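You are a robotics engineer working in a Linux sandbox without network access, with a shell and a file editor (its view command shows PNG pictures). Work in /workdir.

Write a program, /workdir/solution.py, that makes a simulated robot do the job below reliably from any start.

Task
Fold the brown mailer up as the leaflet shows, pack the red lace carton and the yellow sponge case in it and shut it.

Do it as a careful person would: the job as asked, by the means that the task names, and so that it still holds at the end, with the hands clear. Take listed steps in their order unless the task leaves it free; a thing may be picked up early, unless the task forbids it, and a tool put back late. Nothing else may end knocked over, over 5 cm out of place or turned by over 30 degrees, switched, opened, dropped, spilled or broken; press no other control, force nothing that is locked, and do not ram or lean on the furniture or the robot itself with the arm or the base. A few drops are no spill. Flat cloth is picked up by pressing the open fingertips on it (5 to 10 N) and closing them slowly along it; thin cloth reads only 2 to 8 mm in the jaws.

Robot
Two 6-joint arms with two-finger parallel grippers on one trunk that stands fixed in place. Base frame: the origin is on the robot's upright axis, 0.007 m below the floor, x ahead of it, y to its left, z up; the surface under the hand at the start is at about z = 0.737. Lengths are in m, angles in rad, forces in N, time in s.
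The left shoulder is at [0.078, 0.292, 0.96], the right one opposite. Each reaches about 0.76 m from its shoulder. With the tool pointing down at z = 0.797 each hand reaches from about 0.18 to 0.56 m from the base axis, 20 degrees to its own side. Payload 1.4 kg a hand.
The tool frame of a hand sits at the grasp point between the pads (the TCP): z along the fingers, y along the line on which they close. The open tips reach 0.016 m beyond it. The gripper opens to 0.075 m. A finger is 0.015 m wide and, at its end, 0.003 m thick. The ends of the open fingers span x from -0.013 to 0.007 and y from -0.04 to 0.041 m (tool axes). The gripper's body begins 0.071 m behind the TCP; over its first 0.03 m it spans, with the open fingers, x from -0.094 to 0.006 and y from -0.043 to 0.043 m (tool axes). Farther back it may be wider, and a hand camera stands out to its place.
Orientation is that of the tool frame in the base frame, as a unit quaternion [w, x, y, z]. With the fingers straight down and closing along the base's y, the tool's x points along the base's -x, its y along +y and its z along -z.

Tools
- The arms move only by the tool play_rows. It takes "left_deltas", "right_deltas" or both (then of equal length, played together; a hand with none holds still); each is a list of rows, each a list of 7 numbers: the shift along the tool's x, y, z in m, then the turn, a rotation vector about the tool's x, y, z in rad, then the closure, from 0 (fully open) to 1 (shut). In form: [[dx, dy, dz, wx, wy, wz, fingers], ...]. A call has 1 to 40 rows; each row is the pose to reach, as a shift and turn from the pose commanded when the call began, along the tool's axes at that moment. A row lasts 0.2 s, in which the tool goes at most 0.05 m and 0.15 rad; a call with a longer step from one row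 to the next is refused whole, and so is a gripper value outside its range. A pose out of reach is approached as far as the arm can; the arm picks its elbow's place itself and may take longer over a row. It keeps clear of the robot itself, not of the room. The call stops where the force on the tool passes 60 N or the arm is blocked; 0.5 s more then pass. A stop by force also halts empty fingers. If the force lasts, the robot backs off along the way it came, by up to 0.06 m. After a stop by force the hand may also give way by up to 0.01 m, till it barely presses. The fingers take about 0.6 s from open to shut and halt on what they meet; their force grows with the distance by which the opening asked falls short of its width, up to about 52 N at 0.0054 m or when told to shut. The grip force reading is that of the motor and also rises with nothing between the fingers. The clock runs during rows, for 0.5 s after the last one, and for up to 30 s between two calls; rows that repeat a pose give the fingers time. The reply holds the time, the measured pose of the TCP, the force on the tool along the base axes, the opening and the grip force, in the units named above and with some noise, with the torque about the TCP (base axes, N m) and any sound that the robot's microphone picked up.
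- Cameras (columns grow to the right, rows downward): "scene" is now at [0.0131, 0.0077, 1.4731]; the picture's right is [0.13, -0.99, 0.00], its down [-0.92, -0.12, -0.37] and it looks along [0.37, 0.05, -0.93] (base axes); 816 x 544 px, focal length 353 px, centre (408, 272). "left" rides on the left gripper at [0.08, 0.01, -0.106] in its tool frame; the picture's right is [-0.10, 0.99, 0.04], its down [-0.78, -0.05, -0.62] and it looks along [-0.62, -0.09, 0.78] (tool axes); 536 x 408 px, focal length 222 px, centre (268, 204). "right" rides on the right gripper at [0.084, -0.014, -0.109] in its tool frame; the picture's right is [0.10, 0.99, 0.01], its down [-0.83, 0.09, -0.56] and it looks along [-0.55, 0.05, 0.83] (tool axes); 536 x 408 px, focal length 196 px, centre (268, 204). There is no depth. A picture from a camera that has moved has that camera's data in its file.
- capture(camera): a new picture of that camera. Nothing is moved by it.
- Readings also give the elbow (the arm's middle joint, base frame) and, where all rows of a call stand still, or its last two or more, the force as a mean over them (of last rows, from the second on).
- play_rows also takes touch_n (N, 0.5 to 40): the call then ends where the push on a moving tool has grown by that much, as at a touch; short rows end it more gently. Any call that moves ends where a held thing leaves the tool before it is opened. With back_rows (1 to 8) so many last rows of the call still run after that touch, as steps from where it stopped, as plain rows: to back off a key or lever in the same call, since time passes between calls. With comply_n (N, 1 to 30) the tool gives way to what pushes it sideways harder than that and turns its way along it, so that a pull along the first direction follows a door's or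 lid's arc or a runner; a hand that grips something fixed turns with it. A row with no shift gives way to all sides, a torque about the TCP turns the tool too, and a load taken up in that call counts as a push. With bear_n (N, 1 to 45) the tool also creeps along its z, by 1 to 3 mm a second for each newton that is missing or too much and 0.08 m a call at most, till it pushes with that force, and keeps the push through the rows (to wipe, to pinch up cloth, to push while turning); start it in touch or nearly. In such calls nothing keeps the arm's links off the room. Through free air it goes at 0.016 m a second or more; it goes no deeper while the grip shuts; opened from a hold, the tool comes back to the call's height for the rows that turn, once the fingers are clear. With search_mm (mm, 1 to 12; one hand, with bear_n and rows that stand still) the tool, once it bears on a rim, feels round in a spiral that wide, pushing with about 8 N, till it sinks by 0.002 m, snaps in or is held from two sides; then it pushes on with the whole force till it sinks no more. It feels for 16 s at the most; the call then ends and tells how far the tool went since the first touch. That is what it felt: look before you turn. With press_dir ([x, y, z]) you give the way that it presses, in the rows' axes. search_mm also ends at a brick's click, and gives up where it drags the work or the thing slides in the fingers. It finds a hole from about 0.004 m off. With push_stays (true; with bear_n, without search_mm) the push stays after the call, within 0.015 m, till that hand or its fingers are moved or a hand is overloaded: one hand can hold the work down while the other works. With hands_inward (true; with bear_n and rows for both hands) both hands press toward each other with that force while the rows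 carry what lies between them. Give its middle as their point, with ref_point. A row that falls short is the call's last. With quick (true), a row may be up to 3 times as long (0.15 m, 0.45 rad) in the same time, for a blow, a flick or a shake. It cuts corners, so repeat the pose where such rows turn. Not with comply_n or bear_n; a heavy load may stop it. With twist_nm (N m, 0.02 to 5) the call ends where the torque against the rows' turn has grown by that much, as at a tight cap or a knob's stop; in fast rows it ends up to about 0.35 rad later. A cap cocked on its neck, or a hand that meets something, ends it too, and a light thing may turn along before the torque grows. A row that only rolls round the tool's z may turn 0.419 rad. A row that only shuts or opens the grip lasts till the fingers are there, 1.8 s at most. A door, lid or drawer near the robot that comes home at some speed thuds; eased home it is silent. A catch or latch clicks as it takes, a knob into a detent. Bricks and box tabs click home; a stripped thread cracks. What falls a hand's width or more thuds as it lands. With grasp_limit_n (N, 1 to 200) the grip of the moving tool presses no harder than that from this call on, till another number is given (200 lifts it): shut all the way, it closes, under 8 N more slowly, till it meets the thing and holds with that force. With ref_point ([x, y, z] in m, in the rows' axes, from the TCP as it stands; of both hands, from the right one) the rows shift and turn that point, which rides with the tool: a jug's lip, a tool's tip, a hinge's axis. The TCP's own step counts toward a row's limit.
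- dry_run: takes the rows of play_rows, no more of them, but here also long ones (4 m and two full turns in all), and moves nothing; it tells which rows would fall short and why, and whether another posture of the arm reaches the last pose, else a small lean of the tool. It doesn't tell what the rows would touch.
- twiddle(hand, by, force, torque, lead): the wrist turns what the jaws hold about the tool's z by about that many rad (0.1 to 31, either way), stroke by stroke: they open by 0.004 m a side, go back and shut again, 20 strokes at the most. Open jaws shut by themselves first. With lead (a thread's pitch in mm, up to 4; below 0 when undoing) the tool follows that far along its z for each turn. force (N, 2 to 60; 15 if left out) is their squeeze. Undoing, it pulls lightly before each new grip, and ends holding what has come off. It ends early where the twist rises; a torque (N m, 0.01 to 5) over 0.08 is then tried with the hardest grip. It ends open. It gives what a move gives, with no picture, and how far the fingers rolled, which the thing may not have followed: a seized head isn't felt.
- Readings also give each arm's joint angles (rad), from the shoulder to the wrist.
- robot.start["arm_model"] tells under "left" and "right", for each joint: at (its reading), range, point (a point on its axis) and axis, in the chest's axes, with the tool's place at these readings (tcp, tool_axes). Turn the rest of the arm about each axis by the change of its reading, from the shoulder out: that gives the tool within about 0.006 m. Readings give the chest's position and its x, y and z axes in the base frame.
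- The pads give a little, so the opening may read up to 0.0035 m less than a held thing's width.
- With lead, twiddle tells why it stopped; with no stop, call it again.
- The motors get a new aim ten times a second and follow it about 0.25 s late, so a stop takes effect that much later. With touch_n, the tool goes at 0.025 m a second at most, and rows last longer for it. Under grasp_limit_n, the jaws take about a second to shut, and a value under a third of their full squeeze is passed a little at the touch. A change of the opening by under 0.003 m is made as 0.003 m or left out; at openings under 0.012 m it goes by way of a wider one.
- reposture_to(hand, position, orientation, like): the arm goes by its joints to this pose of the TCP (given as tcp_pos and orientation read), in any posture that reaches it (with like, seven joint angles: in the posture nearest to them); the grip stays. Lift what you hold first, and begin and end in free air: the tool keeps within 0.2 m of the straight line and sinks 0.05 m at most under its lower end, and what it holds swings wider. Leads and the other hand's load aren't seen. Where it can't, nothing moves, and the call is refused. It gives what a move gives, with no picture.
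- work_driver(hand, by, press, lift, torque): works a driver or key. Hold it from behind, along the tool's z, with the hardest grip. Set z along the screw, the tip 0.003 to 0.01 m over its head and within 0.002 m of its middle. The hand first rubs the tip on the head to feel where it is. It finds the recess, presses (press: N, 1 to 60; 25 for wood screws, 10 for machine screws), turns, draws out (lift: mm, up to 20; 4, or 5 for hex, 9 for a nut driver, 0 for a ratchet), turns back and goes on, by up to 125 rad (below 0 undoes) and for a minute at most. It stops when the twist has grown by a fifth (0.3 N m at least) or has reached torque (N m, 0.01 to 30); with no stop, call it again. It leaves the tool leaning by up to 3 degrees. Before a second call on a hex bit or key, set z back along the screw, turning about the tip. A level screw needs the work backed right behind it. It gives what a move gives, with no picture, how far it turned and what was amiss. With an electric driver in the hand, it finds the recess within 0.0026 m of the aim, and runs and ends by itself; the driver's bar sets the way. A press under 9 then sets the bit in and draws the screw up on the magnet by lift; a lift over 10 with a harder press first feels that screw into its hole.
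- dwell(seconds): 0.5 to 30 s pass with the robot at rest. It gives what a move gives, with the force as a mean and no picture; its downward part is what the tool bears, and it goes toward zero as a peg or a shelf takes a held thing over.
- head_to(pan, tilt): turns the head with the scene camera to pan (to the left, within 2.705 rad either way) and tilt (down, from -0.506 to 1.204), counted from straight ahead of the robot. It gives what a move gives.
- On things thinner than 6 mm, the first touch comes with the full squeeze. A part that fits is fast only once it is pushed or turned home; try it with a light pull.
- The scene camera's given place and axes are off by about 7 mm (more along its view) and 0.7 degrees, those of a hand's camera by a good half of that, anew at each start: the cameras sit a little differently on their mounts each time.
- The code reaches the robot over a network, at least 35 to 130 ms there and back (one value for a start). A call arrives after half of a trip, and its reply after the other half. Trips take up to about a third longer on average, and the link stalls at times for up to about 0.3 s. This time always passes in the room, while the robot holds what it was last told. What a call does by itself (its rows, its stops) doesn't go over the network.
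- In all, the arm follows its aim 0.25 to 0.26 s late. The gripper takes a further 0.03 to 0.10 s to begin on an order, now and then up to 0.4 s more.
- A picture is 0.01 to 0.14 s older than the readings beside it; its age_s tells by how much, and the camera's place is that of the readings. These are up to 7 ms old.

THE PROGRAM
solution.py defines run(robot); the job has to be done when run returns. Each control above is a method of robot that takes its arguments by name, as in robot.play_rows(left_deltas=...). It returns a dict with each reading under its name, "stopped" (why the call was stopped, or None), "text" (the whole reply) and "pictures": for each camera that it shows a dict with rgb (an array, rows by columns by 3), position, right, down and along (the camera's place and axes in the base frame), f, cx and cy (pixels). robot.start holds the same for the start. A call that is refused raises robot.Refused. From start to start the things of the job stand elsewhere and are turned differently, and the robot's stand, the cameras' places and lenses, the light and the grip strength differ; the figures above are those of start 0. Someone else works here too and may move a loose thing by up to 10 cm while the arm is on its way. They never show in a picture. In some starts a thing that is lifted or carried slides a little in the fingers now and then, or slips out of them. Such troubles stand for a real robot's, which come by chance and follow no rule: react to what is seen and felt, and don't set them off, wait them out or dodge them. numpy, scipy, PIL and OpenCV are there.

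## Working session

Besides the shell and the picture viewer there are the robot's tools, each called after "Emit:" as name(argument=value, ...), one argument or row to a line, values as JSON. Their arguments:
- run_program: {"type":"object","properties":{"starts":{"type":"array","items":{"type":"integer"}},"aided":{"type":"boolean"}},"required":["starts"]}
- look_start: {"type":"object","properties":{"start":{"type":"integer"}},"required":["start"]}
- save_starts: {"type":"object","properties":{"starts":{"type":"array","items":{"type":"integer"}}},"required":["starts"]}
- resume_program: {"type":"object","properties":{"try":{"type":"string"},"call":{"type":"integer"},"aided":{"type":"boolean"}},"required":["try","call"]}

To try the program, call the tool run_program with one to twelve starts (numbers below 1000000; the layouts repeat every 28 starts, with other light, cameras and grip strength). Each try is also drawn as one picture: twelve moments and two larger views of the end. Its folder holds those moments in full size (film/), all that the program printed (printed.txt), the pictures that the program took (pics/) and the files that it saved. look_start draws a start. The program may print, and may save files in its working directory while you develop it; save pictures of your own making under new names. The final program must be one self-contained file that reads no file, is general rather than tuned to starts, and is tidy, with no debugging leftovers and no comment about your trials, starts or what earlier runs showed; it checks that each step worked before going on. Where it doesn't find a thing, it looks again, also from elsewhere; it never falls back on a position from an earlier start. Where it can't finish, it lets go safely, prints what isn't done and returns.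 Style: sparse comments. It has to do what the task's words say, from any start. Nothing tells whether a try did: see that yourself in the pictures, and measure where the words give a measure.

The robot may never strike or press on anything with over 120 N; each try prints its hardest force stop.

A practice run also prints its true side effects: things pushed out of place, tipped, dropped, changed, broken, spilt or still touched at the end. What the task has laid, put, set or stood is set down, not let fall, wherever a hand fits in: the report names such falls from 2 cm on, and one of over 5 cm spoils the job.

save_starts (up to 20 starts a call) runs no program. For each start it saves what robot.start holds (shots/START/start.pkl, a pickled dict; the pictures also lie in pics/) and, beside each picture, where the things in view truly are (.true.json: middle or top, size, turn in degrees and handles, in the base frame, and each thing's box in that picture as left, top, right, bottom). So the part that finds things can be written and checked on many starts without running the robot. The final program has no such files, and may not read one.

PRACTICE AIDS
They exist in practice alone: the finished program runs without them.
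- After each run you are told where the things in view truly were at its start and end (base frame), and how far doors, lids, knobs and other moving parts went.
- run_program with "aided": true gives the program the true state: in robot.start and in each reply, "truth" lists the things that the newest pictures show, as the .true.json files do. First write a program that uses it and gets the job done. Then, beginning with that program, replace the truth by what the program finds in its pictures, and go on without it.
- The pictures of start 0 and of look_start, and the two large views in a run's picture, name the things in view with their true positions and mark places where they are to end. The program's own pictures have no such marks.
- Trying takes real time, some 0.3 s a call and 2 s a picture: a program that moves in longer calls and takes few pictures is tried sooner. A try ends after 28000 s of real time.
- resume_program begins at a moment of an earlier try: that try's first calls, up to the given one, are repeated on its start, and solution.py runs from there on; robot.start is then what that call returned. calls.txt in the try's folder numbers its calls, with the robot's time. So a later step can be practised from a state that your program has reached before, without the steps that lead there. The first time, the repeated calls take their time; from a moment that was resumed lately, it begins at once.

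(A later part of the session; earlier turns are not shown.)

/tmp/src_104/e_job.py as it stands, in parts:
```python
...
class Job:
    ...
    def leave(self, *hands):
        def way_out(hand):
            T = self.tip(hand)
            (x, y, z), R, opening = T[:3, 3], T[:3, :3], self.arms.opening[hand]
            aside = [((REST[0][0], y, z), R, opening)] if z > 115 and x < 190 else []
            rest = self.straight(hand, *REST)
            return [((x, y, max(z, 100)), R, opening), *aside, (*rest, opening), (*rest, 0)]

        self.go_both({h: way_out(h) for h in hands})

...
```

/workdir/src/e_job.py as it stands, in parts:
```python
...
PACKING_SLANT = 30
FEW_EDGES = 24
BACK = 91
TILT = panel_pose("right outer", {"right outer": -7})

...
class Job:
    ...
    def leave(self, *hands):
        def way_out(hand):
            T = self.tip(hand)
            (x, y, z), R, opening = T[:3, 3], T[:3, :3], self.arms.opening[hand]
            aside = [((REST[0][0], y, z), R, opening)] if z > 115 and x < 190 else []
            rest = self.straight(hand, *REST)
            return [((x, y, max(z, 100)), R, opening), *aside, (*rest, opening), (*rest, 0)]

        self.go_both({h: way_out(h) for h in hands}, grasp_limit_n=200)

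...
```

Emit:
resume_program(
  try="105_start155",
  call=181,
  aided=true,
)

```text
start 155: the program ran to its end; ended at 810 s after 372 calls; force stops 0; side effects: lace carton is still touched; picture: runs/123_start155/film.png
truly, at the start (base frame, m): brown mailer middle [0.36, -0.061, 0.74], turned -104.0 degrees; red lace carton middle [0.372, 0.286, 0.747], turned 100.0 degrees; brown mailer inside top [0.364, -0.062, 0.741], turned -104.0 degrees; yellow sponge case middle [0.391, -0.431, 0.747], turned -21.0 degrees; brown mailer left front ear middle [0.298, 0.093, 0.74], turned to -0.0 degrees (shut 90.0, open 0.0); brown mailer front wall middle [0.265, -0.038, 0.74], turned to 0.0 degrees (shut 90.0, open 0.0); brown mailer left outer wall middle [0.393, 0.075, 0.74], turned to 0.0 degrees (shut 90.0, open 0.0); brown mailer left wall top middle [0.401, 0.109, 0.74], turned to 0.0 degrees (shut 90.0, open 0.0); brown mailer left inner wall middle [0.409, 0.143, 0.74], turned to 0.0 degrees (shut 90.0, open 0.0); brown mailer left back ear middle [0.486, 0.048, 0.74], turned to 0.0 degrees (shut 90.0, open 0.0); brown mailer right front ear middle [0.234, -0.169, 0.74], turned to -0.0 degrees (shut 90.0, open 0.0); brown mailer back wall middle [0.455, -0.084, 0.74], turned to -0.0 degrees (shut 90.0, open 0.0); brown mailer right outer wall middle [0.327, -0.197, 0.74], turned to 0.0 degrees (shut 90.0, open 0.0); brown mailer right inner wall middle [0.311, -0.264, 0.74], turned to 0.0 degrees (shut 90.0, open 0.0); brown mailer right wall top middle [0.319, -0.231, 0.74], turned to 0.0 degrees (shut 90.0, open 0.0); brown mailer left lid wing middle [0.579, 0.01, 0.74], turned to 0.0 degrees (shut 90.0, open 0.0)
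truly, at the end (base frame, m): brown mailer middle [0.392, -0.03, 0.74], turned -92.0 degrees; red lace carton middle [0.377, 0.303, 0.747], turned 91.0 degrees; brown mailer inside top [0.396, -0.03, 0.741], turned -92.0 degrees; yellow sponge case middle [0.391, -0.431, 0.747], turned -21.0 degrees; brown mailer left outer wall middle [0.396, 0.079, 0.772], turned to 89.6 degrees (shut 90.0, open 0.0); brown mailer left inner wall middle [0.396, 0.071, 0.772], turned to 88.2 degrees (shut 90.0, open 0.0); brown mailer left wall top middle [0.396, 0.075, 0.803], turned to 91.1 degrees (shut 90.0, open 0.0); brown mailer left lid wing middle [0.465, 0.088, 0.87], turned to 0.5 degrees (shut 90.0, open 0.0); lace stud middle [0.631, 0.24, 0.755], turned -85.0 degrees; lace holder middle [0.654, 0.327, 0.745], turned -85.0 degrees; orange elastic lace middle [0.662, 0.243, 0.755]; brown mailer right wall top middle [0.389, -0.135, 0.803], turned to 91.4 degrees (shut 90.0, open 0.0); brown mailer front wall middle [0.325, -0.028, 0.771], turned to 89.0 degrees (shut 90.0, open 0.0); brown mailer right lid wing middle [0.458, -0.153, 0.87], turned to 0.0 degrees (shut 90.0, open 0.0); brown mailer right outer wall middle [0.389, -0.138, 0.772], turned to 89.6 degrees (shut 90.0, open 0.0); brown mailer back wall middle [0.459, -0.032, 0.772], turned to 89.0 degrees (shut 90.0, open 0.0)
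truly, parts that move: brown mailer left front ear turns from 90 (shut) to 0 (open) degrees: -0 at the start, -0 to -0 on the way, -0 at the end; brown mailer front wall turns from 90 (shut) to 0 (open) degrees: 0 at the start, 0 to 89 on the way, 89 at the end; brown mailer left outer wall turns from 90 (shut) to 0 (open) degrees: 0 at the start, 0 to 89.6 on the way, 89.6 at the end; brown mailer left wall top turns from 90 (shut) to 0 (open) degrees: 0 at the start, 0 to 91.1 on the way, 91.1 at the end; brown mailer left inner wall turns from 90 (shut) to 0 (open) degrees: 0 at the start, 0 to 88.2 on the way, 88.2 at the end; brown mailer left back ear turns from 90 (shut) to 0 (open) degrees: 0 at the start, 0 to 0 on the way, 0 at the end; brown mailer right front ear turns from 90 (shut) to 0 (open) degrees: -0 at the start, -0 to -0 on the way, -0 at the end; brown mailer back wall turns from 90 (shut) to 0 (open) degrees: -0 at the start, -0 to 89 on the way, 89 at the end
```

```bash
cd /workdir && grep "^>" runs/123_start155/log.txt
```

```text
> 48.7 45.5 0 4.5/44 6.1/3 6.1/5 6.1/4 6.1/5 4.8/46L 6.4/6 6.7/7 6.4/10 7.0/8 6.6/6 5.4/47L 6.2/4 6.1/4 6.1/5 5.0/46L 5.0/46L 5.0/45L 5.0/46L 5.0/46L 6.6/9 6.9/7 6.6/13 6.6/11
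> 48.7 45.5 1 6.6/5 6.1/2 5.3/12 5.9/3 4.8/46L 6.6/10 6.7/13 6.7/13 6.9/13 7.0/13 6.7/9 6.9/13 6.9/12 6.6/7 6.7/12 6.6/10 6.6/10 6.6/11 6.6/10 6.6/11 5.1/47L 6.4/5 6.6/5 5.1/47L
> 48.3 45.1 1 6.1/6 6.6/8 6.2/12 6.6/13 6.7/10 6.6/10 6.4/9 6.2/13 6.4/14 6.7/13 6.7/14 6.9/13 6.7/19 7.0/19 7.0/19 7.0/19 7.0/18 7.0/20 7.0/19 7.2/20 6.9/16 6.7/17 7.2/14 6.6/16
> 49.5 45.5 1 7.4/12 7.2/10 7.2/10 6.9/8 6.9/13 6.9/13 6.6/10 5.4/48L 6.9/7 6.9/13 6.6/7 6.7/13 6.7/12 7.4/14 7.0/14 7.0/16 7.4/14 7.7/14 7.2/14 7.2/13 7.0/14 7.4/14 7.4/14 7.4/14
> 56 45.5 1 7.2/9 7.0/14 7.2/14 7.0/9 6.6/10 6.2/10 7.0/8 7.0/9 7.2/18 7.4/16 7.4/14 7.0/13 7.4/13 7.7/19 7.5/18 7.4/18 7.7/19 7.7/22 7.8/19 7.7/18 8.0/22 8.0/22 8.5/30 8.8/27
> 0 w [59.8 59.8 59.8] F [0. 0. 0.] t [1.2 1.2 1.2]
> 1 59.8/0/1.2s
```

```bash
cd /workdir && cp -r src /tmp/src_123 && cp /tmp/src_104/g_pack.py src/g_pack.py && python3 - <<'E'
p='/workdir/src/e_job.py'; s=open(p).read()
s=s.replace("FEW_EDGES = 24\n","FEW_EDGES = 24\nSQUEEZE = {\"carton\": 0.5, \"case\": 1.7}\n").replace("for h in hands}, grasp_limit_n=200)","for h in hands})")
open(p,'w').write(s)
E
diff /tmp/src_104/e_job.py src/e_job.py | head -8; cat dev/final.sh; cat src/j_main.txt; cat src/i_run.py; dev/final.sh; wc -l solution.py
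```

```text
10d9
< SQUEEZE = {"carton": 0.5, "case": 1.7}
11a11
> SQUEEZE = {"carton": 0.5, "case": 1.7}
25c25
< def astride(lid, tuck, gap=0, radius=41):
---
> def astride(lid, tuck, gap=0, radius=41, ahead=0):
#!/bin/bash
cd /workdir && cat src/[a-i]_*.py src/j_main.txt | grep -v '# DEV' > solution.py && python3 -m py_compile solution.py && wc solution.py


def run(robot):
    job = Job(robot)
    steps = job.steps()
    for done, (name, *step) in enumerate(steps):
        trouble = job.attempt(*step)
        if trouble:
            print(f"Could not {name}: {trouble}.")
            print("Not done:", "; ".join(left for left, *_ in steps[done:]))
            break
    job.succeeds(job.park, *HANDS)

    def succeeds(self, action, *arguments):
        try:
            action(*arguments)
            return True
        except (Failed, self.robot.Refused) as trouble:
            self.trouble = trouble
            print("RETRY", action.__name__, trouble)  # DEV
            return False

    def let_go(self, hand):
        width, T = self.arms.width(hand), self.tip(hand)
        retreat = np.clip(130 - T[0, 3], 30, 150) if T[0, 2] < -0.5 else 30
        self.release(hand, min(width + 45, MAX_OPENING) if width > 0.9 else 0, retreat)

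    def look_around(self):
        self.park(*HANDS)
        self.survey(reach=240)
        self.leave(*HANDS)

    def back_off(self):
        """Lets go and takes both hands clear."""
        for _ in range(3):
            self.succeeds(self.go_both, {h: [(T[:3, 3], T[:3, :3], self.arms.opening[h])]
                                         for h in HANDS for T in [self.tip(h)]})
            hands = sorted(HANDS, key=self.arms.width, reverse=True)
            if all([self.succeeds(action, hand) for action in (self.let_go, self.leave) for hand in hands]):
                break
        if self.lost:
            self.succeeds(self.look_around)

    def attempt(self, step, *arguments):
        """Tries a step a few times; gives what went wrong, if it never worked."""
        for self.failures in range(4):
            if self.succeeds(step, *arguments):
                return None
            trouble = self.trouble
            self.back_off()
        return trouble

    def steps(self):
        return [("find the mailer", self.find_blank),
                ("calibrate the hands", self.calibrate),
                ("fold one back ear", lambda: self.fold_back_ear(self.lead)),
                ("square the blank up", self.square_up),
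                ("fold the other back ear", lambda: self.fold_back_ear(OTHER[self.lead])),
                ("raise the back wall", self.start_walls),
                ("raise the front wall", self.fold_front),
                ("turn the front ears in", self.turn_front_ears),
                ("lock one side wall", self.first_side),
                ("lock the other side wall", self.second_side),
                *[(f"pack the {item}", self.pack, item) for item in ITEMS],
                *[(f"fold the {h} wing", self.fold_wing, h) for h in HANDS],
                ("bend the tuck", self.bend_tuck),
                ("shut the lid", self.shut_lid)]
 1417  8356 68136 solution.py
1417 solution.py
```

Emit:
run_program(
  starts=[158,159,160,161,162,163,164,165,166,167],
)

```text
start 158: the program ran to its end; ended at 633 s after 290 calls; force stops 0; side effects: none; picture: runs/124_start158/film.png
truly, at the start (base frame, m): brown mailer middle [0.41, -0.029, 0.739], turned -85.0 degrees; red lace carton middle [0.387, 0.351, 0.747], turned -153.0 degrees; brown mailer inside top [0.414, -0.029, 0.741], turned -85.0 degrees; yellow sponge case middle [0.389, -0.376, 0.747], turned 29.0 degrees; brown mailer left front ear middle [0.302, 0.097, 0.739], turned to -0.0 degrees (shut 90.0, open 0.0); brown mailer left outer wall middle [0.398, 0.11, 0.739], turned to 0.0 degrees (shut 90.0, open 0.0); brown mailer left wall top middle [0.395, 0.145, 0.739], turned to 0.0 degrees (shut 90.0, open 0.0); brown mailer left inner wall middle [0.393, 0.179, 0.739], turned to 0.0 degrees (shut 90.0, open 0.0); brown mailer front wall middle [0.312, -0.037, 0.739], turned to 0.0 degrees (shut 90.0, open 0.0); brown mailer left back ear middle [0.495, 0.113, 0.739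], turned to 0.0 degrees (shut 90.0, open 0.0); brown mailer back wall middle [0.508, -0.021, 0.739], turned to -0.0 degrees (shut 90.0, open 0.0); brown mailer right front ear middle [0.325, -0.172, 0.739], turned to -0.0 degrees (shut 90.0, open 0.0); brown mailer left lid wing middle [0.595, 0.107, 0.739], turned to 0.0 degrees (shut 90.0, open 0.0); brown mailer right outer wall middle [0.421, -0.169, 0.739], turned to 0.0 degrees (shut 90.0, open 0.0); brown mailer lid middle [0.604, -0.013, 0.739], turned to 0.0 degrees (shut 90.0, open 0.0); brown mailer right inner wall middle [0.427, -0.238, 0.739], turned to 0.0 degrees (shut 90.0, open 0.0)
truly, at the end (base frame, m): red lace carton middle [0.428, 0.019, 0.75], turned -180.0 degrees; brown mailer right wall top middle [0.419, -0.125, 0.802], turned to 91.7 degrees (shut 90.0, open 0.0); brown mailer right outer wall middle [0.419, -0.129, 0.771], turned to 89.6 degrees (shut 90.0, open 0.0); brown mailer right inner wall middle [0.419, -0.122, 0.771], turned to 87.7 degrees (shut 90.0, open 0.0); brown mailer right lid wing middle [0.418, -0.118, 0.776], turned to 89.1 degrees (shut 90.0, open 0.0); brown mailer left wall top middle [0.42, 0.085, 0.802], turned to 91.7 degrees (shut 90.0, open 0.0); brown mailer left outer wall middle [0.42, 0.088, 0.771], turned to 89.6 degrees (shut 90.0, open 0.0); brown mailer left inner wall middle [0.419, 0.081, 0.771], turned to 87.7 degrees (shut 90.0, open 0.0); lace stud middle [0.649, 0.373, 0.754], turned -91.0 degrees; lace stud middle [0.65, 0.415, 0.754], turned -91.0 degrees; lace stud middle [0.651, 0.457, 0.754], turned -91.0 degrees; lace stud middle [0.647, 0.289, 0.754], turned -91.0 degrees; brown mailer front wall middle [0.352, -0.02, 0.77], turned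 to 89.2 degrees (shut 90.0, open 0.0); brown mailer lid middle [0.419, -0.02, 0.8], turned to 90.9 degrees (shut 90.0, open 0.0); red t-shirt middle [0.689, -0.379, 0.77], its own corners (two of the hem, then the upper outer ends) [[0.61, -0.381, 0.739], [0.682, -0.375, 0.739], [0.735, -0.478, 0.739], [0.636, -0.301, 0.739]], the middle of its top edge [0.772, -0.403, 0.743], 20% lying open; lace holder middle [0.68, 0.372, 0.745], turned -91.0 degrees
truly, parts that move: brown mailer left front ear turns from 90 (shut) to 0 (open) degrees: -0 at the start, -26.6 to 148.1 on the way, 89.6 at the end; brown mailer left outer wall turns from 90 (shut) to 0 (open) degrees: 0 at the start, -0.4 to 90.4 on the way, 89.6 at the end; brown mailer left wall top turns from 90 (shut) to 0 (open) degrees: 0 at the start, 0 to 99 on the way, 91.7 at the end; brown mailer left inner wall turns from 90 (shut) to 0 (open) degrees: 0 at the start, 0 to 111.8 on the way, 87.7 at the end; brown mailer front wall turns from 90 (shut) to 0 (open) degrees: 0 at the start, 0 to 145.9 on the way, 89.2 at the end; brown mailer left back ear turns from 90 (shut) to 0 (open) degrees: 0 at the start, 0 to 147.1 on the way, 89.6 at the end; brown mailer back wall turns from 90 (shut) to 0 (open) degrees: -0 at the start, -0.4 to 91.2 on the way, 91.2 at the end; brown mailer right front ear turns from 90 (shut) to 0 (open) degrees: -0 at the start, -26.6 to 147.8 on the way, 89.6 at the end

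start 159: the program ran to its end; ended at 643 s after 291 calls; force stops 0; side effects: none; picture: runs/124_start159/film.png
truly, at the start (base frame, m): brown mailer middle [0.389, 0.043, 0.727], turned -97.0 degrees; red lace carton middle [0.337, 0.441, 0.734], turned -78.0 degrees; brown mailer inside top [0.393, 0.043, 0.728], turned -97.0 degrees; yellow sponge case middle [0.445, -0.331, 0.734], turned -75.0 degrees; brown mailer right front ear middle [0.276, -0.078, 0.727], turned to -0.0 degrees (shut 90.0, open 0.0); brown mailer right outer wall middle [0.372, -0.095, 0.727], turned to 0.0 degrees (shut 90.0, open 0.0); brown mailer right wall top middle [0.367, -0.13, 0.727], turned to 0.0 degrees (shut 90.0, open 0.0); brown mailer right inner wall middle [0.363, -0.164, 0.727], turned to 0.0 degrees (shut 90.0, open 0.0); brown mailer right back ear middle [0.468, -0.102, 0.727], turned to 0.0 degrees (shut 90.0, open 0.0); brown mailer front wall middle [0.292, 0.056, 0.727], turned to 0.0 degrees (shut 90.0, open 0.0); brown mailer left front ear middle [0.31, 0.189, 0.727], turned to -0.0 degrees (shut 90.0, open 0.0); brown mailer left wall top middle [0.411, 0.217, 0.727], turned to 0.0 degrees (shut 90.0, open 0.0); brown mailer left outer wall middle [0.406, 0.182, 0.727], turned to 0.0 degrees (shut 90.0, open 0.0); brown mailer left inner wall middle [0.415, 0.251, 0.727], turned to 0.0 degrees (shut 90.0, open 0.0); brown mailer back wall middle [0.486, 0.031, 0.727], turned to -0.0 degrees (shut 90.0, open 0.0); brown mailer left back ear middle [0.502, 0.165, 0.727], turned to 0.0 degrees (shut 90.0, open 0.0)
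truly, at the end (base frame, m): brown mailer left wall top middle [0.406, 0.114, 0.79], turned to 91.5 degrees (shut 90.0, open 0.0); brown mailer left outer wall middle [0.405, 0.117, 0.759], turned to 89.6 degrees (shut 90.0, open 0.0); brown mailer right wall top middle [0.431, -0.095, 0.79], turned to 91.5 degrees (shut 90.0, open 0.0); brown mailer left inner wall middle [0.406, 0.11, 0.759], turned to 87.9 degrees (shut 90.0, open 0.0); brown mailer left lid wing middle [0.406, 0.106, 0.764], turned to 89.1 degrees (shut 90.0, open 0.0); brown mailer right outer wall middle [0.431, -0.099, 0.759], turned to 89.6 degrees (shut 90.0, open 0.0); brown mailer right inner wall middle [0.43, -0.092, 0.759], turned to 87.8 degrees (shut 90.0, open 0.0); brown mailer right lid wing middle [0.429, -0.088, 0.764], turned to 89.1 degrees (shut 90.0, open 0.0); brown mailer lid middle [0.419, 0.009, 0.788], turned to 90.9 degrees (shut 90.0, open 0.0); brown mailer front wall middle [0.352, 0.001, 0.758], turned to 89.2 degrees (shut 90.0, open 0.0); lace holder middle [0.681, 0.42, 0.732], turned -84.0 degrees
truly, parts that move: brown mailer right front ear turns from 90 (shut) to 0 (open) degrees: -0 at the start, -37.3 to 146.5 on the way, 89.6 at the end; brown mailer right outer wall turns from 90 (shut) to 0 (open) degrees: 0 at the start, 0 to 90.4 on the way, 89.6 at the end; brown mailer right wall top turns from 90 (shut) to 0 (open) degrees: 0 at the start, 0 to 99 on the way, 91.5 at the end; brown mailer right inner wall turns from 90 (shut) to 0 (open) degrees: 0 at the start, 0 to 110.8 on the way, 87.8 at the end; brown mailer right back ear turns from 90 (shut) to 0 (open) degrees: 0 at the start, 0 to 147.7 on the way, 89.6 at the end; brown mailer front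 wall turns from 90 (shut) to 0 (open) degrees: 0 at the start, 0 to 149.1 on the way, 89.2 at the end; brown mailer left front ear turns from 90 (shut) to 0 (open) degrees: -0 at the start, -37.3 to 149.4 on the way, 89.6 at the end; brown mailer left wall top turns from 90 (shut) to 0 (open) degrees: 0 at the start, 0 to 99.2 on the way, 91.5 at the end

start 160: the program ran to its end; ended at 646 s after 304 calls; force stops 0; side effects: none; picture: runs/124_start160/film.png
truly, at the start (base frame, m): brown mailer middle [0.396, -0.014, 0.724], turned -110.0 degrees; red lace carton middle [0.453, 0.365, 0.731], turned -95.0 degrees; brown mailer inside top [0.399, -0.015, 0.725], turned -110.0 degrees; yellow sponge case middle [0.417, -0.395, 0.731], turned 54.0 degrees; brown mailer left front ear middle [0.351, 0.146, 0.724], turned to -0.0 degrees (shut 90.0, open 0.0); brown mailer front wall middle [0.304, 0.02, 0.724], turned to 0.0 degrees (shut 90.0, open 0.0); brown mailer left outer wall middle [0.444, 0.118, 0.724], turned to 0.0 degrees (shut 90.0, open 0.0); brown mailer left wall top middle [0.456, 0.15, 0.724], turned to 0.0 degrees (shut 90.0, open 0.0); brown mailer right wall top middle [0.336, -0.178, 0.724], turned to 0.0 degrees (shut 90.0, open 0.0); brown mailer right outer wall middle [0.348, -0.145, 0.724], turned to 0.0 degrees (shut 90.0, open 0.0); brown mailer right front ear middle [0.259, -0.107, 0.724], turned to -0.0 degrees (shut 90.0, open 0.0); brown mailer right inner wall middle [0.324, -0.21, 0.724], turned to 0.0 degrees (shut 90.0, open 0.0); brown mailer left inner wall middle [0.468, 0.183, 0.724], turned to 0.0 degrees (shut 90.0, open 0.0); brown mailer right back ear middle [0.44, -0.174, 0.724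], turned to 0.0 degrees (shut 90.0, open 0.0); brown mailer left back ear middle [0.533, 0.08, 0.724], turned to 0.0 degrees (shut 90.0, open 0.0); brown mailer back wall middle [0.488, -0.048, 0.724], turned to -0.0 degrees (shut 90.0, open 0.0)
truly, at the end (base frame, m): brown mailer left wall top middle [0.397, 0.114, 0.787], turned to 91.0 degrees (shut 90.0, open 0.0); brown mailer left outer wall middle [0.397, 0.117, 0.755], turned to 89.6 degrees (shut 90.0, open 0.0); brown mailer left inner wall middle [0.398, 0.11, 0.755], turned to 88.4 degrees (shut 90.0, open 0.0); brown mailer left lid wing middle [0.397, 0.106, 0.761], turned to 89.1 degrees (shut 90.0, open 0.0); brown mailer right wall top middle [0.409, -0.096, 0.787], turned to 90.5 degrees (shut 90.0, open 0.0); brown mailer right outer wall middle [0.409, -0.099, 0.755], turned to 89.6 degrees (shut 90.0, open 0.0); brown mailer right inner wall middle [0.408, -0.092, 0.756], turned to 88.8 degrees (shut 90.0, open 0.0); brown mailer right lid wing middle [0.408, -0.088, 0.761], turned to 89.1 degrees (shut 90.0, open 0.0); brown mailer lid middle [0.403, 0.009, 0.784], turned to 90.9 degrees (shut 90.0, open 0.0); brown mailer front wall middle [0.336, 0.006, 0.755], turned to 89.2 degrees (shut 90.0, open 0.0); brown mailer tuck flap middle [0.339, 0.006, 0.754], turned to 88.7 degrees (shut 90.0, open 0.0)
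truly, parts that move: brown mailer left front ear turns from 90 (shut) to 0 (open) degrees: -0 at the start, -42.2 to 148.8 on the way, 89.6 at the end; brown mailer front wall turns from 90 (shut) to 0 (open) degrees: 0 at the start, 0 to 150.3 on the way, 89.2 at the end; brown mailer left outer wall turns from 90 (shut) to 0 (open) degrees: 0 at the start, -0.5 to 90.4 on the way, 89.6 at the end; brown mailer left wall top turns from 90 (shut) to 0 (open) degrees: 0 at the start, 0 to 99.5 on the way, 91 at the end; brown mailer right wall top turns from 90 (shut) to 0 (open) degrees: 0 at the start, 0 to 97.9 on the way, 90.5 at the end; brown mailer right outer wall turns from 90 (shut) to 0 (open) degrees: 0 at the start, -0.2 to 90.4 on the way, 89.6 at the end; brown mailer right front ear turns from 90 (shut) to 0 (open) degrees: -0 at the start, -42.2 to 147.7 on the way, 89.6 at the end; brown mailer right inner wall turns from 90 (shut) to 0 (open) degrees: 0 at the start, 0 to 110.1 on the way, 88.8 at the end

start 161: the program ran to its end; ended at 597 s after 275 calls; force stops 0; side effects: none; picture: runs/124_start161/film.png
truly, at the start (base frame, m): brown mailer middle [0.415, -0.007, 0.727], turned -91.0 degrees; red lace carton middle [0.452, 0.404, 0.734], turned 175.0 degrees; brown mailer inside top [0.419, -0.007, 0.728], turned -91.0 degrees; yellow sponge case middle [0.422, -0.31, 0.734], turned -134.0 degrees; brown mailer right front ear middle [0.316, -0.14, 0.727], turned to -0.0 degrees (shut 90.0, open 0.0); brown mailer right outer wall middle [0.412, -0.147, 0.727], turned to 0.0 degrees (shut 90.0, open 0.0); brown mailer right wall top middle [0.412, -0.182, 0.727], turned to 0.0 degrees (shut 90.0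, open 0.0); brown mailer front wall middle [0.318, -0.005, 0.727], turned to 0.0 degrees (shut 90.0, open 0.0); brown mailer right inner wall middle [0.411, -0.216, 0.727], turned to 0.0 degrees (shut 90.0, open 0.0); brown mailer right back ear middle [0.509, -0.144, 0.727], turned to 0.0 degrees (shut 90.0, open 0.0); brown mailer back wall middle [0.513, -0.009, 0.727], turned to -0.0 degrees (shut 90.0, open 0.0); brown mailer left front ear middle [0.321, 0.13, 0.727], turned to -0.0 degrees (shut 90.0, open 0.0); brown mailer left outer wall middle [0.418, 0.133, 0.727], turned to 0.0 degrees (shut 90.0, open 0.0); brown mailer right lid wing middle [0.609, -0.132, 0.727], turned to 0.0 degrees (shut 90.0, open 0.0); brown mailer left inner wall middle [0.42, 0.202, 0.727], turned to 0.0 degrees (shut 90.0, open 0.0); brown mailer left wall top middle [0.419, 0.168, 0.727], turned to 0.0 degrees (shut 90.0, open 0.0)
truly, at the end (base frame, m): brown mailer right wall top middle [0.421, -0.105, 0.79], turned to 90.2 degrees (shut 90.0, open 0.0); brown mailer left wall top middle [0.41, 0.105, 0.79], turned to 90.9 degrees (shut 90.0, open 0.0); brown mailer right outer wall middle [0.421, -0.109, 0.759], turned to 89.6 degrees (shut 90.0, open 0.0); brown mailer left outer wall middle [0.41, 0.108, 0.759], turned to 89.6 degrees (shut 90.0, open 0.0); brown mailer right inner wall middle [0.421, -0.102, 0.759], turned to 89.1 degrees (shut 90.0, open 0.0); brown mailer right lid wing middle [0.42, -0.098, 0.764], turned to 89.1 degrees (shut 90.0, open 0.0); brown mailer left inner wall middle [0.41, 0.101, 0.759], turned to 88.4 degrees (shut 90.0, open 0.0); brown mailer left lid wing middle [0.41, 0.097, 0.764], turned to 89.1 degrees (shut 90.0, open 0.0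); brown mailer front wall middle [0.349, -0.004, 0.758], turned to 89.2 degrees (shut 90.0, open 0.0); brown mailer tuck flap middle [0.352, -0.004, 0.757], turned to 88.7 degrees (shut 90.0, open 0.0); brown mailer lid middle [0.416, 0.0, 0.788], turned to 90.9 degrees (shut 90.0, open 0.0)
truly, parts that move: brown mailer right front ear turns from 90 (shut) to 0 (open) degrees: -0 at the start, -50 to 147 on the way, 89.6 at the end; brown mailer right outer wall turns from 90 (shut) to 0 (open) degrees: 0 at the start, -0.3 to 90.4 on the way, 89.6 at the end; brown mailer right wall top turns from 90 (shut) to 0 (open) degrees: 0 at the start, 0 to 99.2 on the way, 90.2 at the end; brown mailer front wall turns from 90 (shut) to 0 (open) degrees: 0 at the start, 0 to 152.4 on the way, 89.2 at the end; brown mailer right inner wall turns from 90 (shut) to 0 (open) degrees: 0 at the start, 0 to 110.6 on the way, 89.1 at the end; brown mailer right back ear turns from 90 (shut) to 0 (open) degrees: 0 at the start, 0 to 148 on the way, 89.6 at the end; brown mailer back wall turns from 90 (shut) to 0 (open) degrees: -0 at the start, -0.1 to 91.2 on the way, 91.2 at the end; brown mailer left front ear turns from 90 (shut) to 0 (open) degrees: -0 at the start, -50 to 150.4 on the way, 89.6 at the end

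start 162: the program ran to its end; ended at 606 s after 273 calls; force stops 0; side effects: none; picture: runs/124_start162/film.png
truly, at the start (base frame, m): brown mailer middle [0.407, 0.074, 0.733], turned -114.0 degrees; red lace carton middle [0.371, 0.448, 0.74], turned 97.0 degrees; brown mailer inside top [0.411, 0.073, 0.734], turned -114.0 degrees; yellow sponge case middle [0.367, -0.324, 0.74], turned 138.0 degrees; brown mailer left front ear middle [0.374, 0.237, 0.733], turned to -0.0 degrees (shut 90.0, open 0.0); brown mailer front wall middle [0.318, 0.115, 0.733], turned to 0.0 degrees (shut 90.0, open 0.0); brown mailer left outer wall middle [0.465, 0.202, 0.733], turned to 0.0 degrees (shut 90.0, open 0.0); brown mailer left wall top middle [0.479, 0.234, 0.733], turned to 0.0 degrees (shut 90.0, open 0.0); brown mailer right front ear middle [0.263, -0.009, 0.733], turned to -0.0 degrees (shut 90.0, open 0.0); brown mailer left inner wall middle [0.493, 0.265, 0.733], turned to 0.0 degrees (shut 90.0, open 0.0); brown mailer right wall top middle [0.335, -0.085, 0.733], turned to 0.0 degrees (shut 90.0, open 0.0); brown mailer right outer wall middle [0.349, -0.053, 0.733], turned to 0.0 degrees (shut 90.0, open 0.0); brown mailer right inner wall middle [0.321, -0.116, 0.733], turned to 0.0 degrees (shut 90.0, open 0.0); brown mailer left back ear middle [0.551, 0.157, 0.733], turned to 0.0 degrees (shut 90.0, open 0.0); brown mailer right back ear middle [0.44, -0.088, 0.733], turned to 0.0 degrees (shut 90.0, open 0.0); brown mailer back wall middle [0.497, 0.034, 0.733], turned to -0.0 degrees (shut 90.0, open 0.0)
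truly, at the end (base frame, m): brown mailer left wall top middle [0.391, 0.111, 0.796], turned to 90.8 degrees (shut 90.0, open 0.0); brown mailer right wall top middle [0.409, -0.099, 0.796], turned to 90.4 degrees (shut 90.0, open 0.0); brown mailer left outer wall middle [0.39, 0.114, 0.764], turned to 89.6 degrees (shut 90.0, open 0.0); brown mailer left inner wall middle [0.391, 0.107, 0.765], turned to 88.5 degrees (shut 90.0, open 0.0); brown mailer left lid wing middle [0.391, 0.103, 0.77], turned to 89.1 degrees (shut 90.0, open 0.0); brown mailer right outer wall middle [0.409, -0.102, 0.764], turned to 89.6 degrees (shut 90.0, open 0.0); brown mailer right inner wall middle [0.408, -0.095, 0.765], turned to 88.9 degrees (shut 90.0, open 0.0); brown mailer right lid wing middle [0.408, -0.091, 0.77], turned to 89.1 degrees (shut 90.0, open 0.0); brown mailer lid middle [0.4, 0.006, 0.793], turned to 90.9 degrees (shut 90.0, open 0.0); brown mailer front wall middle [0.333, 0.0, 0.764], turned to 89.2 degrees (shut 90.0, open 0.0); brown mailer tuck flap middle [0.336, 0.001, 0.763], turned to 88.7 degrees (shut 90.0, open 0.0); lace holder middle [0.686, 0.429, 0.738], turned -89.0 degrees
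truly, parts that move: brown mailer left front ear turns from 90 (shut) to 0 (open) degrees: -0 at the start, -43.9 to 149.5 on the way, 89.6 at the end; brown mailer front wall turns from 90 (shut) to 0 (open) degrees: 0 at the start, 0 to 150.7 on the way, 89.2 at the end; brown mailer left outer wall turns from 90 (shut) to 0 (open) degrees: 0 at the start, -0.2 to 90.4 on the way, 89.6 at the end; brown mailer left wall top turns from 90 (shut) to 0 (open) degrees: 0 at the start, 0 to 99.3 on the way, 90.8 at the end; brown mailer right front ear turns from 90 (shut) to 0 (open) degrees: -0 at the start, -43.9 to 146.4 on the way, 89.6 at the end; brown mailer left inner wall turns from 90 (shut) to 0 (open) degrees: 0 at the start, 0 to 110.8 on the way, 88.5 at the end; brown mailer right wall top turns from 90 (shut) to 0 (open) degrees: 0 at the start, 0 to 99 on the way, 90.4 at the end; brown mailer right outer wall turns from 90 (shut) to 0 (open) degrees: 0 at the start, 0 to 90.4 on the way, 89.6 at the end

start 163: the program ran to its end; ended at 657 s after 289 calls; force stops 0; side effects: none; picture: runs/124_start163/film.png
truly, at the start (base frame, m): brown mailer middle [0.442, -0.106, 0.741], turned -64.0 degrees; red lace carton middle [0.484, 0.329, 0.748], turned 135.0 degrees; brown mailer inside top [0.445, -0.104, 0.742], turned -64.0 degrees; yellow sponge case middle [0.439, -0.432, 0.748], turned -118.0 degrees; brown mailer left inner wall middle [0.35, 0.082, 0.741], turned to 0.0 degrees (shut 90.0, open 0.0); brown mailer front wall middle [0.354, -0.149, 0.741], turned to 0.0 degrees (shut 90.0, open 0.0); brown mailer left wall top middle [0.365, 0.051, 0.741], turned to 0.0 degrees (shut 90.0, open 0.0); brown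 mailer left front ear middle [0.296, -0.027, 0.741], turned to -0.0 degrees (shut 90.0, open 0.0); brown mailer left outer wall middle [0.381, 0.02, 0.741], turned to 0.0 degrees (shut 90.0, open 0.0); brown mailer right front ear middle [0.414, -0.27, 0.741], turned to -0.0 degrees (shut 90.0, open 0.0); brown mailer left back ear middle [0.47, 0.057, 0.741], turned to 0.0 degrees (shut 90.0, open 0.0); brown mailer right outer wall middle [0.503, -0.232, 0.741], turned to 0.0 degrees (shut 90.0, open 0.0); brown mailer right wall top middle [0.518, -0.263, 0.741], turned to 0.0 degrees (shut 90.0, open 0.0); brown mailer back wall middle [0.53, -0.063, 0.741], turned to -0.0 degrees (shut 90.0, open 0.0); brown mailer right inner wall middle [0.533, -0.294, 0.741], turned to 0.0 degrees (shut 90.0, open 0.0); brown mailer left lid wing middle [0.565, 0.088, 0.741], turned to 0.0 degrees (shut 90.0, open 0.0)
truly, at the end (base frame, m): red lace carton middle [0.431, 0.026, 0.751], turned -179.0 degrees; yellow sponge case middle [0.439, -0.052, 0.751], turned -180.0 degrees; brown mailer right wall top middle [0.423, -0.118, 0.804], turned to 91.4 degrees (shut 90.0, open 0.0); brown mailer right front ear middle [0.386, -0.118, 0.771], turned to 89.6 degrees (shut 90.0, open 0.0); brown mailer right outer wall middle [0.423, -0.121, 0.772], turned to 89.6 degrees (shut 90.0, open 0.0); brown mailer right inner wall middle [0.423, -0.114, 0.772], turned to 88.0 degrees (shut 90.0, open 0.0); brown mailer right lid wing middle [0.423, -0.109, 0.778], turned to 90.1 degrees (shut 90.0, open 0.0); brown mailer left wall top middle [0.421, 0.093, 0.804], turned to 89.9 degrees (shut 90.0, open 0.0); brown mailer left outer wall middle [0.421, 0.096, 0.772], turned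 to 89.6 degrees (shut 90.0, open 0.0); brown mailer left inner wall middle [0.421, 0.089, 0.773], turned to 89.4 degrees (shut 90.0, open 0.0); brown mailer front wall middle [0.355, -0.013, 0.772], turned to 89.2 degrees (shut 90.0, open 0.0); brown mailer tuck flap middle [0.358, -0.013, 0.771], turned to 88.7 degrees (shut 90.0, open 0.0); brown mailer lid middle [0.423, -0.013, 0.801], turned to 90.9 degrees (shut 90.0, open 0.0)
truly, parts that move: brown mailer left inner wall turns from 90 (shut) to 0 (open) degrees: 0 at the start, 0 to 110.4 on the way, 89.4 at the end; brown mailer front wall turns from 90 (shut) to 0 (open) degrees: 0 at the start, 0 to 149.1 on the way, 89.2 at the end; brown mailer left wall top turns from 90 (shut) to 0 (open) degrees: 0 at the start, 0 to 99.1 on the way, 89.9 at the end; brown mailer left front ear turns from 90 (shut) to 0 (open) degrees: -0 at the start, -37.4 to 147.5 on the way, 89.6 at the end; brown mailer left outer wall turns from 90 (shut) to 0 (open) degrees: 0 at the start, -0.4 to 90.4 on the way, 89.6 at the end; brown mailer right front ear turns from 90 (shut) to 0 (open) degrees: -0 at the start, -37.4 to 149.1 on the way, 89.6 at the end; brown mailer left back ear turns from 90 (shut) to 0 (open) degrees: 0 at the start, 0 to 152.2 on the way, 89.6 at the end; brown mailer right outer wall turns from 90 (shut) to 0 (open) degrees: 0 at the start, -0.5 to 90.4 on the way, 89.6 at the end

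start 164: the program ran to its end; ended at 647 s after 283 calls; force stops 0; side effects: none; picture: runs/124_start164/film.png
truly, at the start (base frame, m): brown mailer middle [0.313, 0.055, 0.723], turned -63.0 degrees; red lace carton middle [0.358, 0.349, 0.731], turned -138.0 degrees; brown mailer inside top [0.317, 0.056, 0.725], turned -63.0 degrees; yellow sponge case middle [0.409, -0.373, 0.731], turned 83.0 degrees; brown mailer left outer wall middle [0.25, 0.179, 0.723], turned to 0.0 degrees (shut 90.0, open 0.0); brown mailer right front ear middle [0.289, -0.11, 0.723], turned to -0.0 degrees (shut 90.0, open 0.0); brown mailer left back ear middle [0.338, 0.219, 0.723], turned to 0.0 degrees (shut 90.0, open 0.0); brown mailer back wall middle [0.401, 0.099, 0.723], turned to -0.0 degrees (shut 90.0, open 0.0); brown mailer left wall top middle [0.234, 0.21, 0.723], turned to 0.0 degrees (shut 90.0, open 0.0); brown mailer front wall middle [0.226, 0.01, 0.723], turned to 0.0 degrees (shut 90.0, open 0.0); brown mailer left front ear middle [0.166, 0.13, 0.723], turned to -0.0 degrees (shut 90.0, open 0.0); brown mailer left inner wall middle [0.218, 0.241, 0.723], turned to 0.0 degrees (shut 90.0, open 0.0); brown mailer right outer wall middle [0.377, -0.07, 0.723], turned to 0.0 degrees (shut 90.0, open 0.0); brown mailer right wall top middle [0.393, -0.101, 0.723], turned to 0.0 degrees (shut 90.0, open 0.0); brown mailer right inner wall middle [0.409, -0.132, 0.723], turned to 0.0 degrees (shut 90.0, open 0.0); brown mailer left lid wing middle [0.433, 0.251, 0.723], turned to 0.0 degrees (shut 90.0, open 0.0)
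truly, at the end (base frame, m): red lace carton middle [0.424, 0.045, 0.734], turned 179.0 degrees; brown mailer right wall top middle [0.412, -0.1, 0.786], turned to 91.8 degrees (shut 90.0, open 0.0); brown mailer left wall top middle [0.415, 0.11, 0.786], turned to 90.5 degrees (shut 90.0, open 0.0); brown mailer right outer wall middle [0.412, -0.104, 0.755], turned to 89.6 degrees (shut 90.0, open 0.0); brown mailer left outer wall middle [0.415, 0.113, 0.755], turned to 89.6 degrees (shut 90.0, open 0.0); brown mailer right inner wall middle [0.412, -0.096, 0.755], turned to 87.5 degrees (shut 90.0, open 0.0); brown mailer right lid wing middle [0.412, -0.092, 0.76], turned to 89.1 degrees (shut 90.0, open 0.0); brown mailer left inner wall middle [0.415, 0.106, 0.755], turned to 88.9 degrees (shut 90.0, open 0.0); lace stud middle [0.621, 0.429, 0.738], turned -88.0 degrees; lace stud middle [0.623, 0.387, 0.738], turned -88.0 degrees; lace stud middle [0.62, 0.471, 0.738], turned -88.0 degrees; lace stud middle [0.624, 0.345, 0.738], turned -88.0 degrees; lace stud middle [0.625, 0.303, 0.738], turned -88.0 degrees; orange elastic lace middle [0.652, 0.43, 0.738]; orange elastic lace middle [0.654, 0.388, 0.738]; lace holder middle [0.654, 0.388, 0.729], turned -88.0 degrees
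truly, parts that move: brown mailer left outer wall turns from 90 (shut) to 0 (open) degrees: 0 at the start, 0 to 90.4 on the way, 89.6 at the end; brown mailer right front ear turns from 90 (shut) to 0 (open) degrees: -0 at the start, -43.6 to 148.6 on the way, 89.6 at the end; brown mailer left back ear turns from 90 (shut) to 0 (open) degrees: 0 at the start, 0 to 144.4 on the way, 89.6 at the end; brown mailer back wall turns from 90 (shut) to 0 (open) degrees: -0 at the start, -0.2 to 91.2 on the way, 91.2 at the end; brown mailer left wall top turns from 90 (shut) to 0 (open) degrees: 0 at the start, 0 to 95.5 on the way, 90.5 at the end; brown mailer front wall turns from 90 (shut) to 0 (open) degrees: 0 at the start, 0 to 150.7 on the way, 89.2 at the end; brown mailer left front ear turns from 90 (shut) to 0 (open) degrees: -0 at the start, -43.6 to 151 on the way, 89.6 at the end; brown mailer left inner wall turns from 90 (shut) to 0 (open) degrees: 0 at the start, 0 to 110.1 on the way, 88.9 at the end

start 165: the program ran to its end; ended at 644 s after 285 calls; force stops 0; side effects: none; picture: runs/124_start165/film.png
truly, at the start (base frame, m): brown mailer middle [0.339, -0.026, 0.727], turned -68.0 degrees; red lace carton middle [0.396, 0.353, 0.735], turned 77.0 degrees; brown mailer inside top [0.342, -0.025, 0.729], turned -68.0 degrees; yellow sponge case middle [0.34, -0.44, 0.735], turned 33.0 degrees; brown mailer right front ear middle [0.298, -0.187, 0.727], turned to -0.0 degrees (shut 90.0, open 0.0); brown mailer right wall top middle [0.403, -0.189, 0.727], turned to 0.0 degrees (shut 90.0, open 0.0); brown mailer right outer wall middle [0.39, -0.156, 0.727], turned to 0.0 degrees (shut 90.0, open 0.0); brown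 mailer right inner wall middle [0.416, -0.22, 0.727], turned to 0.0 degrees (shut 90.0, open 0.0); brown mailer front wall middle [0.248, -0.062, 0.727], turned to 0.0 degrees (shut 90.0, open 0.0); brown mailer right back ear middle [0.478, -0.116, 0.727], turned to 0.0 degrees (shut 90.0, open 0.0); brown mailer back wall middle [0.43, 0.01, 0.727], turned to -0.0 degrees (shut 90.0, open 0.0); brown mailer right lid wing middle [0.565, -0.066, 0.727], turned to 0.0 degrees (shut 90.0, open 0.0); lace stud middle [0.634, 0.421, 0.743], turned -91.0 degrees; lace stud middle [0.633, 0.379, 0.743], turned -91.0 degrees; brown mailer left front ear middle [0.199, 0.064, 0.727], turned to -0.0 degrees (shut 90.0, open 0.0); lace stud middle [0.633, 0.337, 0.743], turned -91.0 degrees
truly, at the end (base frame, m): red lace carton middle [0.419, 0.028, 0.738], turned 0.0 degrees; brown mailer right wall top middle [0.409, -0.117, 0.79], turned to 90.8 degrees (shut 90.0, open 0.0); brown mailer right outer wall middle [0.409, -0.12, 0.759], turned to 89.6 degrees (shut 90.0, open 0.0); brown mailer left wall top middle [0.411, 0.094, 0.79], turned to 90.4 degrees (shut 90.0, open 0.0); brown mailer right inner wall middle [0.409, -0.113, 0.759], turned to 88.5 degrees (shut 90.0, open 0.0); brown mailer right lid wing middle [0.409, -0.109, 0.764], turned to 89.1 degrees (shut 90.0, open 0.0); brown mailer left outer wall middle [0.411, 0.097, 0.759], turned to 89.6 degrees (shut 90.0, open 0.0); brown mailer left inner wall middle [0.411, 0.09, 0.759], turned to 88.9 degrees (shut 90.0, open 0.0); lace stud middle [0.633, 0.379, 0.743], turned -91.0 degrees; lace stud middle [0.634, 0.421, 0.743], turned -91.0 degrees; lace stud middle [0.633, 0.337, 0.743], turned -91.0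 degrees; lace stud middle [0.632, 0.295, 0.743], turned -91.0 degrees; lace stud middle [0.632, 0.253, 0.743], turned -91.0 degrees; orange elastic lace middle [0.664, 0.378, 0.743]; orange elastic lace middle [0.665, 0.42, 0.743]; orange elastic lace middle [0.664, 0.336, 0.743]
truly, parts that move: brown mailer right front ear turns from 90 (shut) to 0 (open) degrees: -0 at the start, -51.6 to 148.5 on the way, 89.6 at the end; brown mailer right wall top turns from 90 (shut) to 0 (open) degrees: 0 at the start, 0 to 99.5 on the way, 90.8 at the end; brown mailer right outer wall turns from 90 (shut) to 0 (open) degrees: 0 at the start, 0 to 90.4 on the way, 89.6 at the end; brown mailer right inner wall turns from 90 (shut) to 0 (open) degrees: 0 at the start, 0 to 110 on the way, 88.5 at the end; brown mailer front wall turns from 90 (shut) to 0 (open) degrees: 0 at the start, 0 to 152.8 on the way, 89.2 at the end; brown mailer right back ear turns from 90 (shut) to 0 (open) degrees: 0 at the start, 0 to 145.1 on the way, 89.6 at the end; brown mailer back wall turns from 90 (shut) to 0 (open) degrees: -0 at the start, -0.2 to 91.2 on the way, 91.2 at the end; brown mailer right lid wing turns from 90 (shut) to 0 (open) degrees: 0 at the start, 0 to 146.9 on the way, 89.1 at the end

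start 166: the program ran to its end; ended at 609 s after 274 calls; force stops 0; side effects: none; picture: runs/124_start166/film.png
truly, at the start (base frame, m): brown mailer middle [0.359, -0.021, 0.725], turned -50.0 degrees; red lace carton middle [0.343, 0.351, 0.732], turned -39.0 degrees; brown mailer inside top [0.362, -0.019, 0.726], turned -50.0 degrees; yellow sponge case middle [0.404, -0.387, 0.732], turned -86.0 degrees; brown mailer left outer wall middle [0.268, 0.086, 0.725], turned to 0.0 degrees (shut 90.0, open 0.0); brown mailer left wall top middle [0.246, 0.112, 0.725], turned to 0.0 degrees (shut 90.0, open 0.0); brown mailer left inner wall middle [0.224, 0.139, 0.725], turned to 0.0 degrees (shut 90.0, open 0.0); brown mailer left front ear middle [0.198, 0.019, 0.725], turned to -0.0 degrees (shut 90.0, open 0.0); brown mailer left back ear middle [0.346, 0.144, 0.725], turned to 0.0 degrees (shut 90.0, open 0.0); brown mailer right front ear middle [0.372, -0.187, 0.725], turned to -0.0 degrees (shut 90.0, open 0.0); brown mailer front wall middle [0.284, -0.084, 0.725], turned to 0.0 degrees (shut 90.0, open 0.0); brown mailer back wall middle [0.434, 0.042, 0.725], turned to -0.0 degrees (shut 90.0, open 0.0); brown mailer right outer wall middle [0.449, -0.128, 0.725], turned to 0.0 degrees (shut 90.0, open 0.0); brown mailer left lid wing middle [0.431, 0.197, 0.725], turned to 0.0 degrees (shut 90.0, open 0.0); brown mailer right wall top middle [0.472, -0.155, 0.725], turned to 0.0 degrees (shut 90.0, open 0.0); brown mailer right inner wall middle [0.494, -0.181, 0.725], turned to 0.0 degrees (shut 90.0, open 0.0)
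truly, at the end (base frame, m): brown mailer left wall top middle [0.413, 0.108, 0.788], turned to 92.7 degrees (shut 90.0, open 0.0); brown mailer right wall top middle [0.418, -0.103, 0.788], turned to 90.1 degrees (shut 90.0, open 0.0); brown mailer left outer wall middle [0.413, 0.111, 0.757], turned to 89.6 degrees (shut 90.0, open 0.0); brown mailer right outer wall middle [0.418, -0.106, 0.757], turned to 89.6 degrees (shut 90.0, open 0.0); brown mailer left inner wall middle [0.414, 0.104, 0.757], turned to 86.6 degrees (shut 90.0, open 0.0); brown mailer left lid wing middle [0.413, 0.1, 0.762], turned to 89.1 degrees (shut 90.0, open 0.0); brown mailer right inner wall middle [0.418, -0.099, 0.757], turned to 89.3 degrees (shut 90.0, open 0.0); brown mailer right lid wing middle [0.418, -0.095, 0.762], turned to 89.1 degrees (shut 90.0, open 0.0); lace stud middle [0.614, 0.418, 0.74], turned -85.0 degrees; lace stud middle [0.611, 0.459, 0.74], turned -85.0 degrees; lace stud middle [0.618, 0.376, 0.74], turned -85.0 degrees; lace stud middle [0.622, 0.334, 0.74], turned -85.0 degrees; lace stud middle [0.626, 0.292, 0.74], turned -85.0 degrees; orange elastic lace middle [0.645, 0.42, 0.74]; orange elastic lace middle [0.649, 0.378, 0.74]; lace holder middle [0.649, 0.378, 0.73], turned -85.0 degrees
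truly, parts that move: brown mailer left outer wall turns from 90 (shut) to 0 (open) degrees: 0 at the start, -0.2 to 90.4 on the way, 89.6 at the end; brown mailer left wall top turns from 90 (shut) to 0 (open) degrees: 0 at the start, 0 to 99.1 on the way, 92.7 at the end; brown mailer left inner wall turns from 90 (shut) to 0 (open) degrees: 0 at the start, 0 to 109.9 on the way, 86.6 at the end; brown mailer left front ear turns from 90 (shut) to 0 (open) degrees: -0 at the start, -50.3 to 149.6 on the way, 89.6 at the end; brown mailer left back ear turns from 90 (shut) to 0 (open) degrees: 0 at the start, 0 to 152.8 on the way, 89.6 at the end; brown mailer right front ear turns from 90 (shut) to 0 (open) degrees: -0 at the start, -50.3 to 147.9 on the way, 89.6 at the end; brown mailer front wall turns from 90 (shut) to 0 (open) degrees: 0 at the start, 0 to 152.5 on the way, 89.2 at the end; brown mailer back wall turns from 90 (shut) to 0 (open) degrees: -0 at the start, -0.5 to 91.2 on the way, 91.1 at the end

start 167: the program ran to its end; ended at 631 s after 297 calls; force stops 0; side effects: none; picture: runs/124_start167/film.png
truly, at the start (base frame, m): brown mailer middle [0.358, -0.015, 0.741], turned -80.0 degrees; red lace carton middle [0.299, 0.344, 0.748], turned -145.0 degrees; brown mailer inside top [0.362, -0.014, 0.742], turned -80.0 degrees; yellow sponge case middle [0.403, -0.311, 0.748], turned -123.0 degrees; brown mailer left wall top middle [0.327, 0.157, 0.741], turned to 0.0 degrees (shut 90.0, open 0.0); brown mailer left inner wall middle [0.321, 0.191, 0.741], turned to 0.0 degrees (shut 90.0, open 0.0); brown mailer left outer wall middle [0.333, 0.123, 0.741], turned to 0.0 degrees (shut 90.0, open 0.0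); brown mailer right front ear middle [0.287, -0.164, 0.741], turned to -0.0 degrees (shut 90.0, open 0.0); brown mailer right outer wall middle [0.383, -0.152, 0.741], turned to 0.0 degrees (shut 90.0, open 0.0); brown mailer left back ear middle [0.43, 0.135, 0.741], turned to 0.0 degrees (shut 90.0, open 0.0); brown mailer front wall middle [0.262, -0.032, 0.741], turned to 0.0 degrees (shut 90.0, open 0.0); brown mailer right wall top middle [0.389, -0.187, 0.741], turned to 0.0 degrees (shut 90.0, open 0.0); brown mailer right inner wall middle [0.395, -0.22, 0.741], turned to 0.0 degrees (shut 90.0, open 0.0); brown mailer left front ear middle [0.239, 0.101, 0.741], turned to -0.0 degrees (shut 90.0, open 0.0); brown mailer right back ear middle [0.477, -0.13, 0.741], turned to 0.0 degrees (shut 90.0, open 0.0); brown mailer back wall middle [0.455, 0.003, 0.741], turned to -0.0 degrees (shut 90.0, open 0.0)
truly, at the end (base frame, m): red lace carton middle [0.434, 0.044, 0.751], turned 177.0 degrees; brown mailer right wall top middle [0.417, -0.1, 0.804], turned to 90.8 degrees (shut 90.0, open 0.0); brown mailer left wall top middle [0.429, 0.11, 0.804], turned to 90.6 degrees (shut 90.0, open 0.0); lace stud middle [0.6, 0.36, 0.756], turned -83.0 degrees; brown mailer right outer wall middle [0.417, -0.104, 0.772], turned to 89.6 degrees (shut 90.0, open 0.0); brown mailer right inner wall middle [0.417, -0.097, 0.773], turned to 88.6 degrees (shut 90.0, open 0.0); brown mailer right lid wing middle [0.417, -0.093, 0.778], turned to 89.1 degrees (shut 90.0, open 0.0); lace stud middle [0.605, 0.318, 0.756], turned -83.0 degrees; brown mailer left inner wall middle [0.429, 0.106, 0.773], turned to 88.8 degrees (shut 90.0, open 0.0); lace stud middle [0.61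, 0.276, 0.756], turned -83.0 degrees; lace holder middle [0.63, 0.363, 0.746], turned -83.0 degrees; lace stud middle [0.661, 0.367, 0.756], turned 97.0 degrees; lace stud middle [0.666, 0.325, 0.756], turned 97.0 degrees; lace stud middle [0.671, 0.284, 0.756], turned 97.0 degrees; brown mailer front wall middle [0.356, 0.008, 0.772], turned to 89.2 degrees (shut 90.0, open 0.0); brown mailer lid middle [0.423, 0.005, 0.801], turned to 90.8 degrees (shut 90.0, open 0.0)
truly, parts that move: brown mailer left wall top turns from 90 (shut) to 0 (open) degrees: 0 at the start, 0 to 96.3 on the way, 90.6 at the end; brown mailer left inner wall turns from 90 (shut) to 0 (open) degrees: 0 at the start, 0 to 110.8 on the way, 88.8 at the end; brown mailer left outer wall turns from 90 (shut) to 0 (open) degrees: 0 at the start, -0.1 to 90.4 on the way, 89.6 at the end; brown mailer right front ear turns from 90 (shut) to 0 (open) degrees: -0 at the start, -40.9 to 149 on the way, 89.6 at the end; brown mailer right outer wall turns from 90 (shut) to 0 (open) degrees: 0 at the start, -0.2 to 90.4 on the way, 89.6 at the end; brown mailer left back ear turns from 90 (shut) to 0 (open) degrees: 0 at the start, 0 to 147.7 on the way, 89.9 at the end; brown mailer front wall turns from 90 (shut) to 0 (open) degrees: 0 at the start, 0 to 149.9 on the way, 89.2 at the end; brown mailer right wall top turns from 90 (shut) to 0 (open) degrees: 0 at the start, 0 to 98.9 on the way, 90.8 at the end
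```

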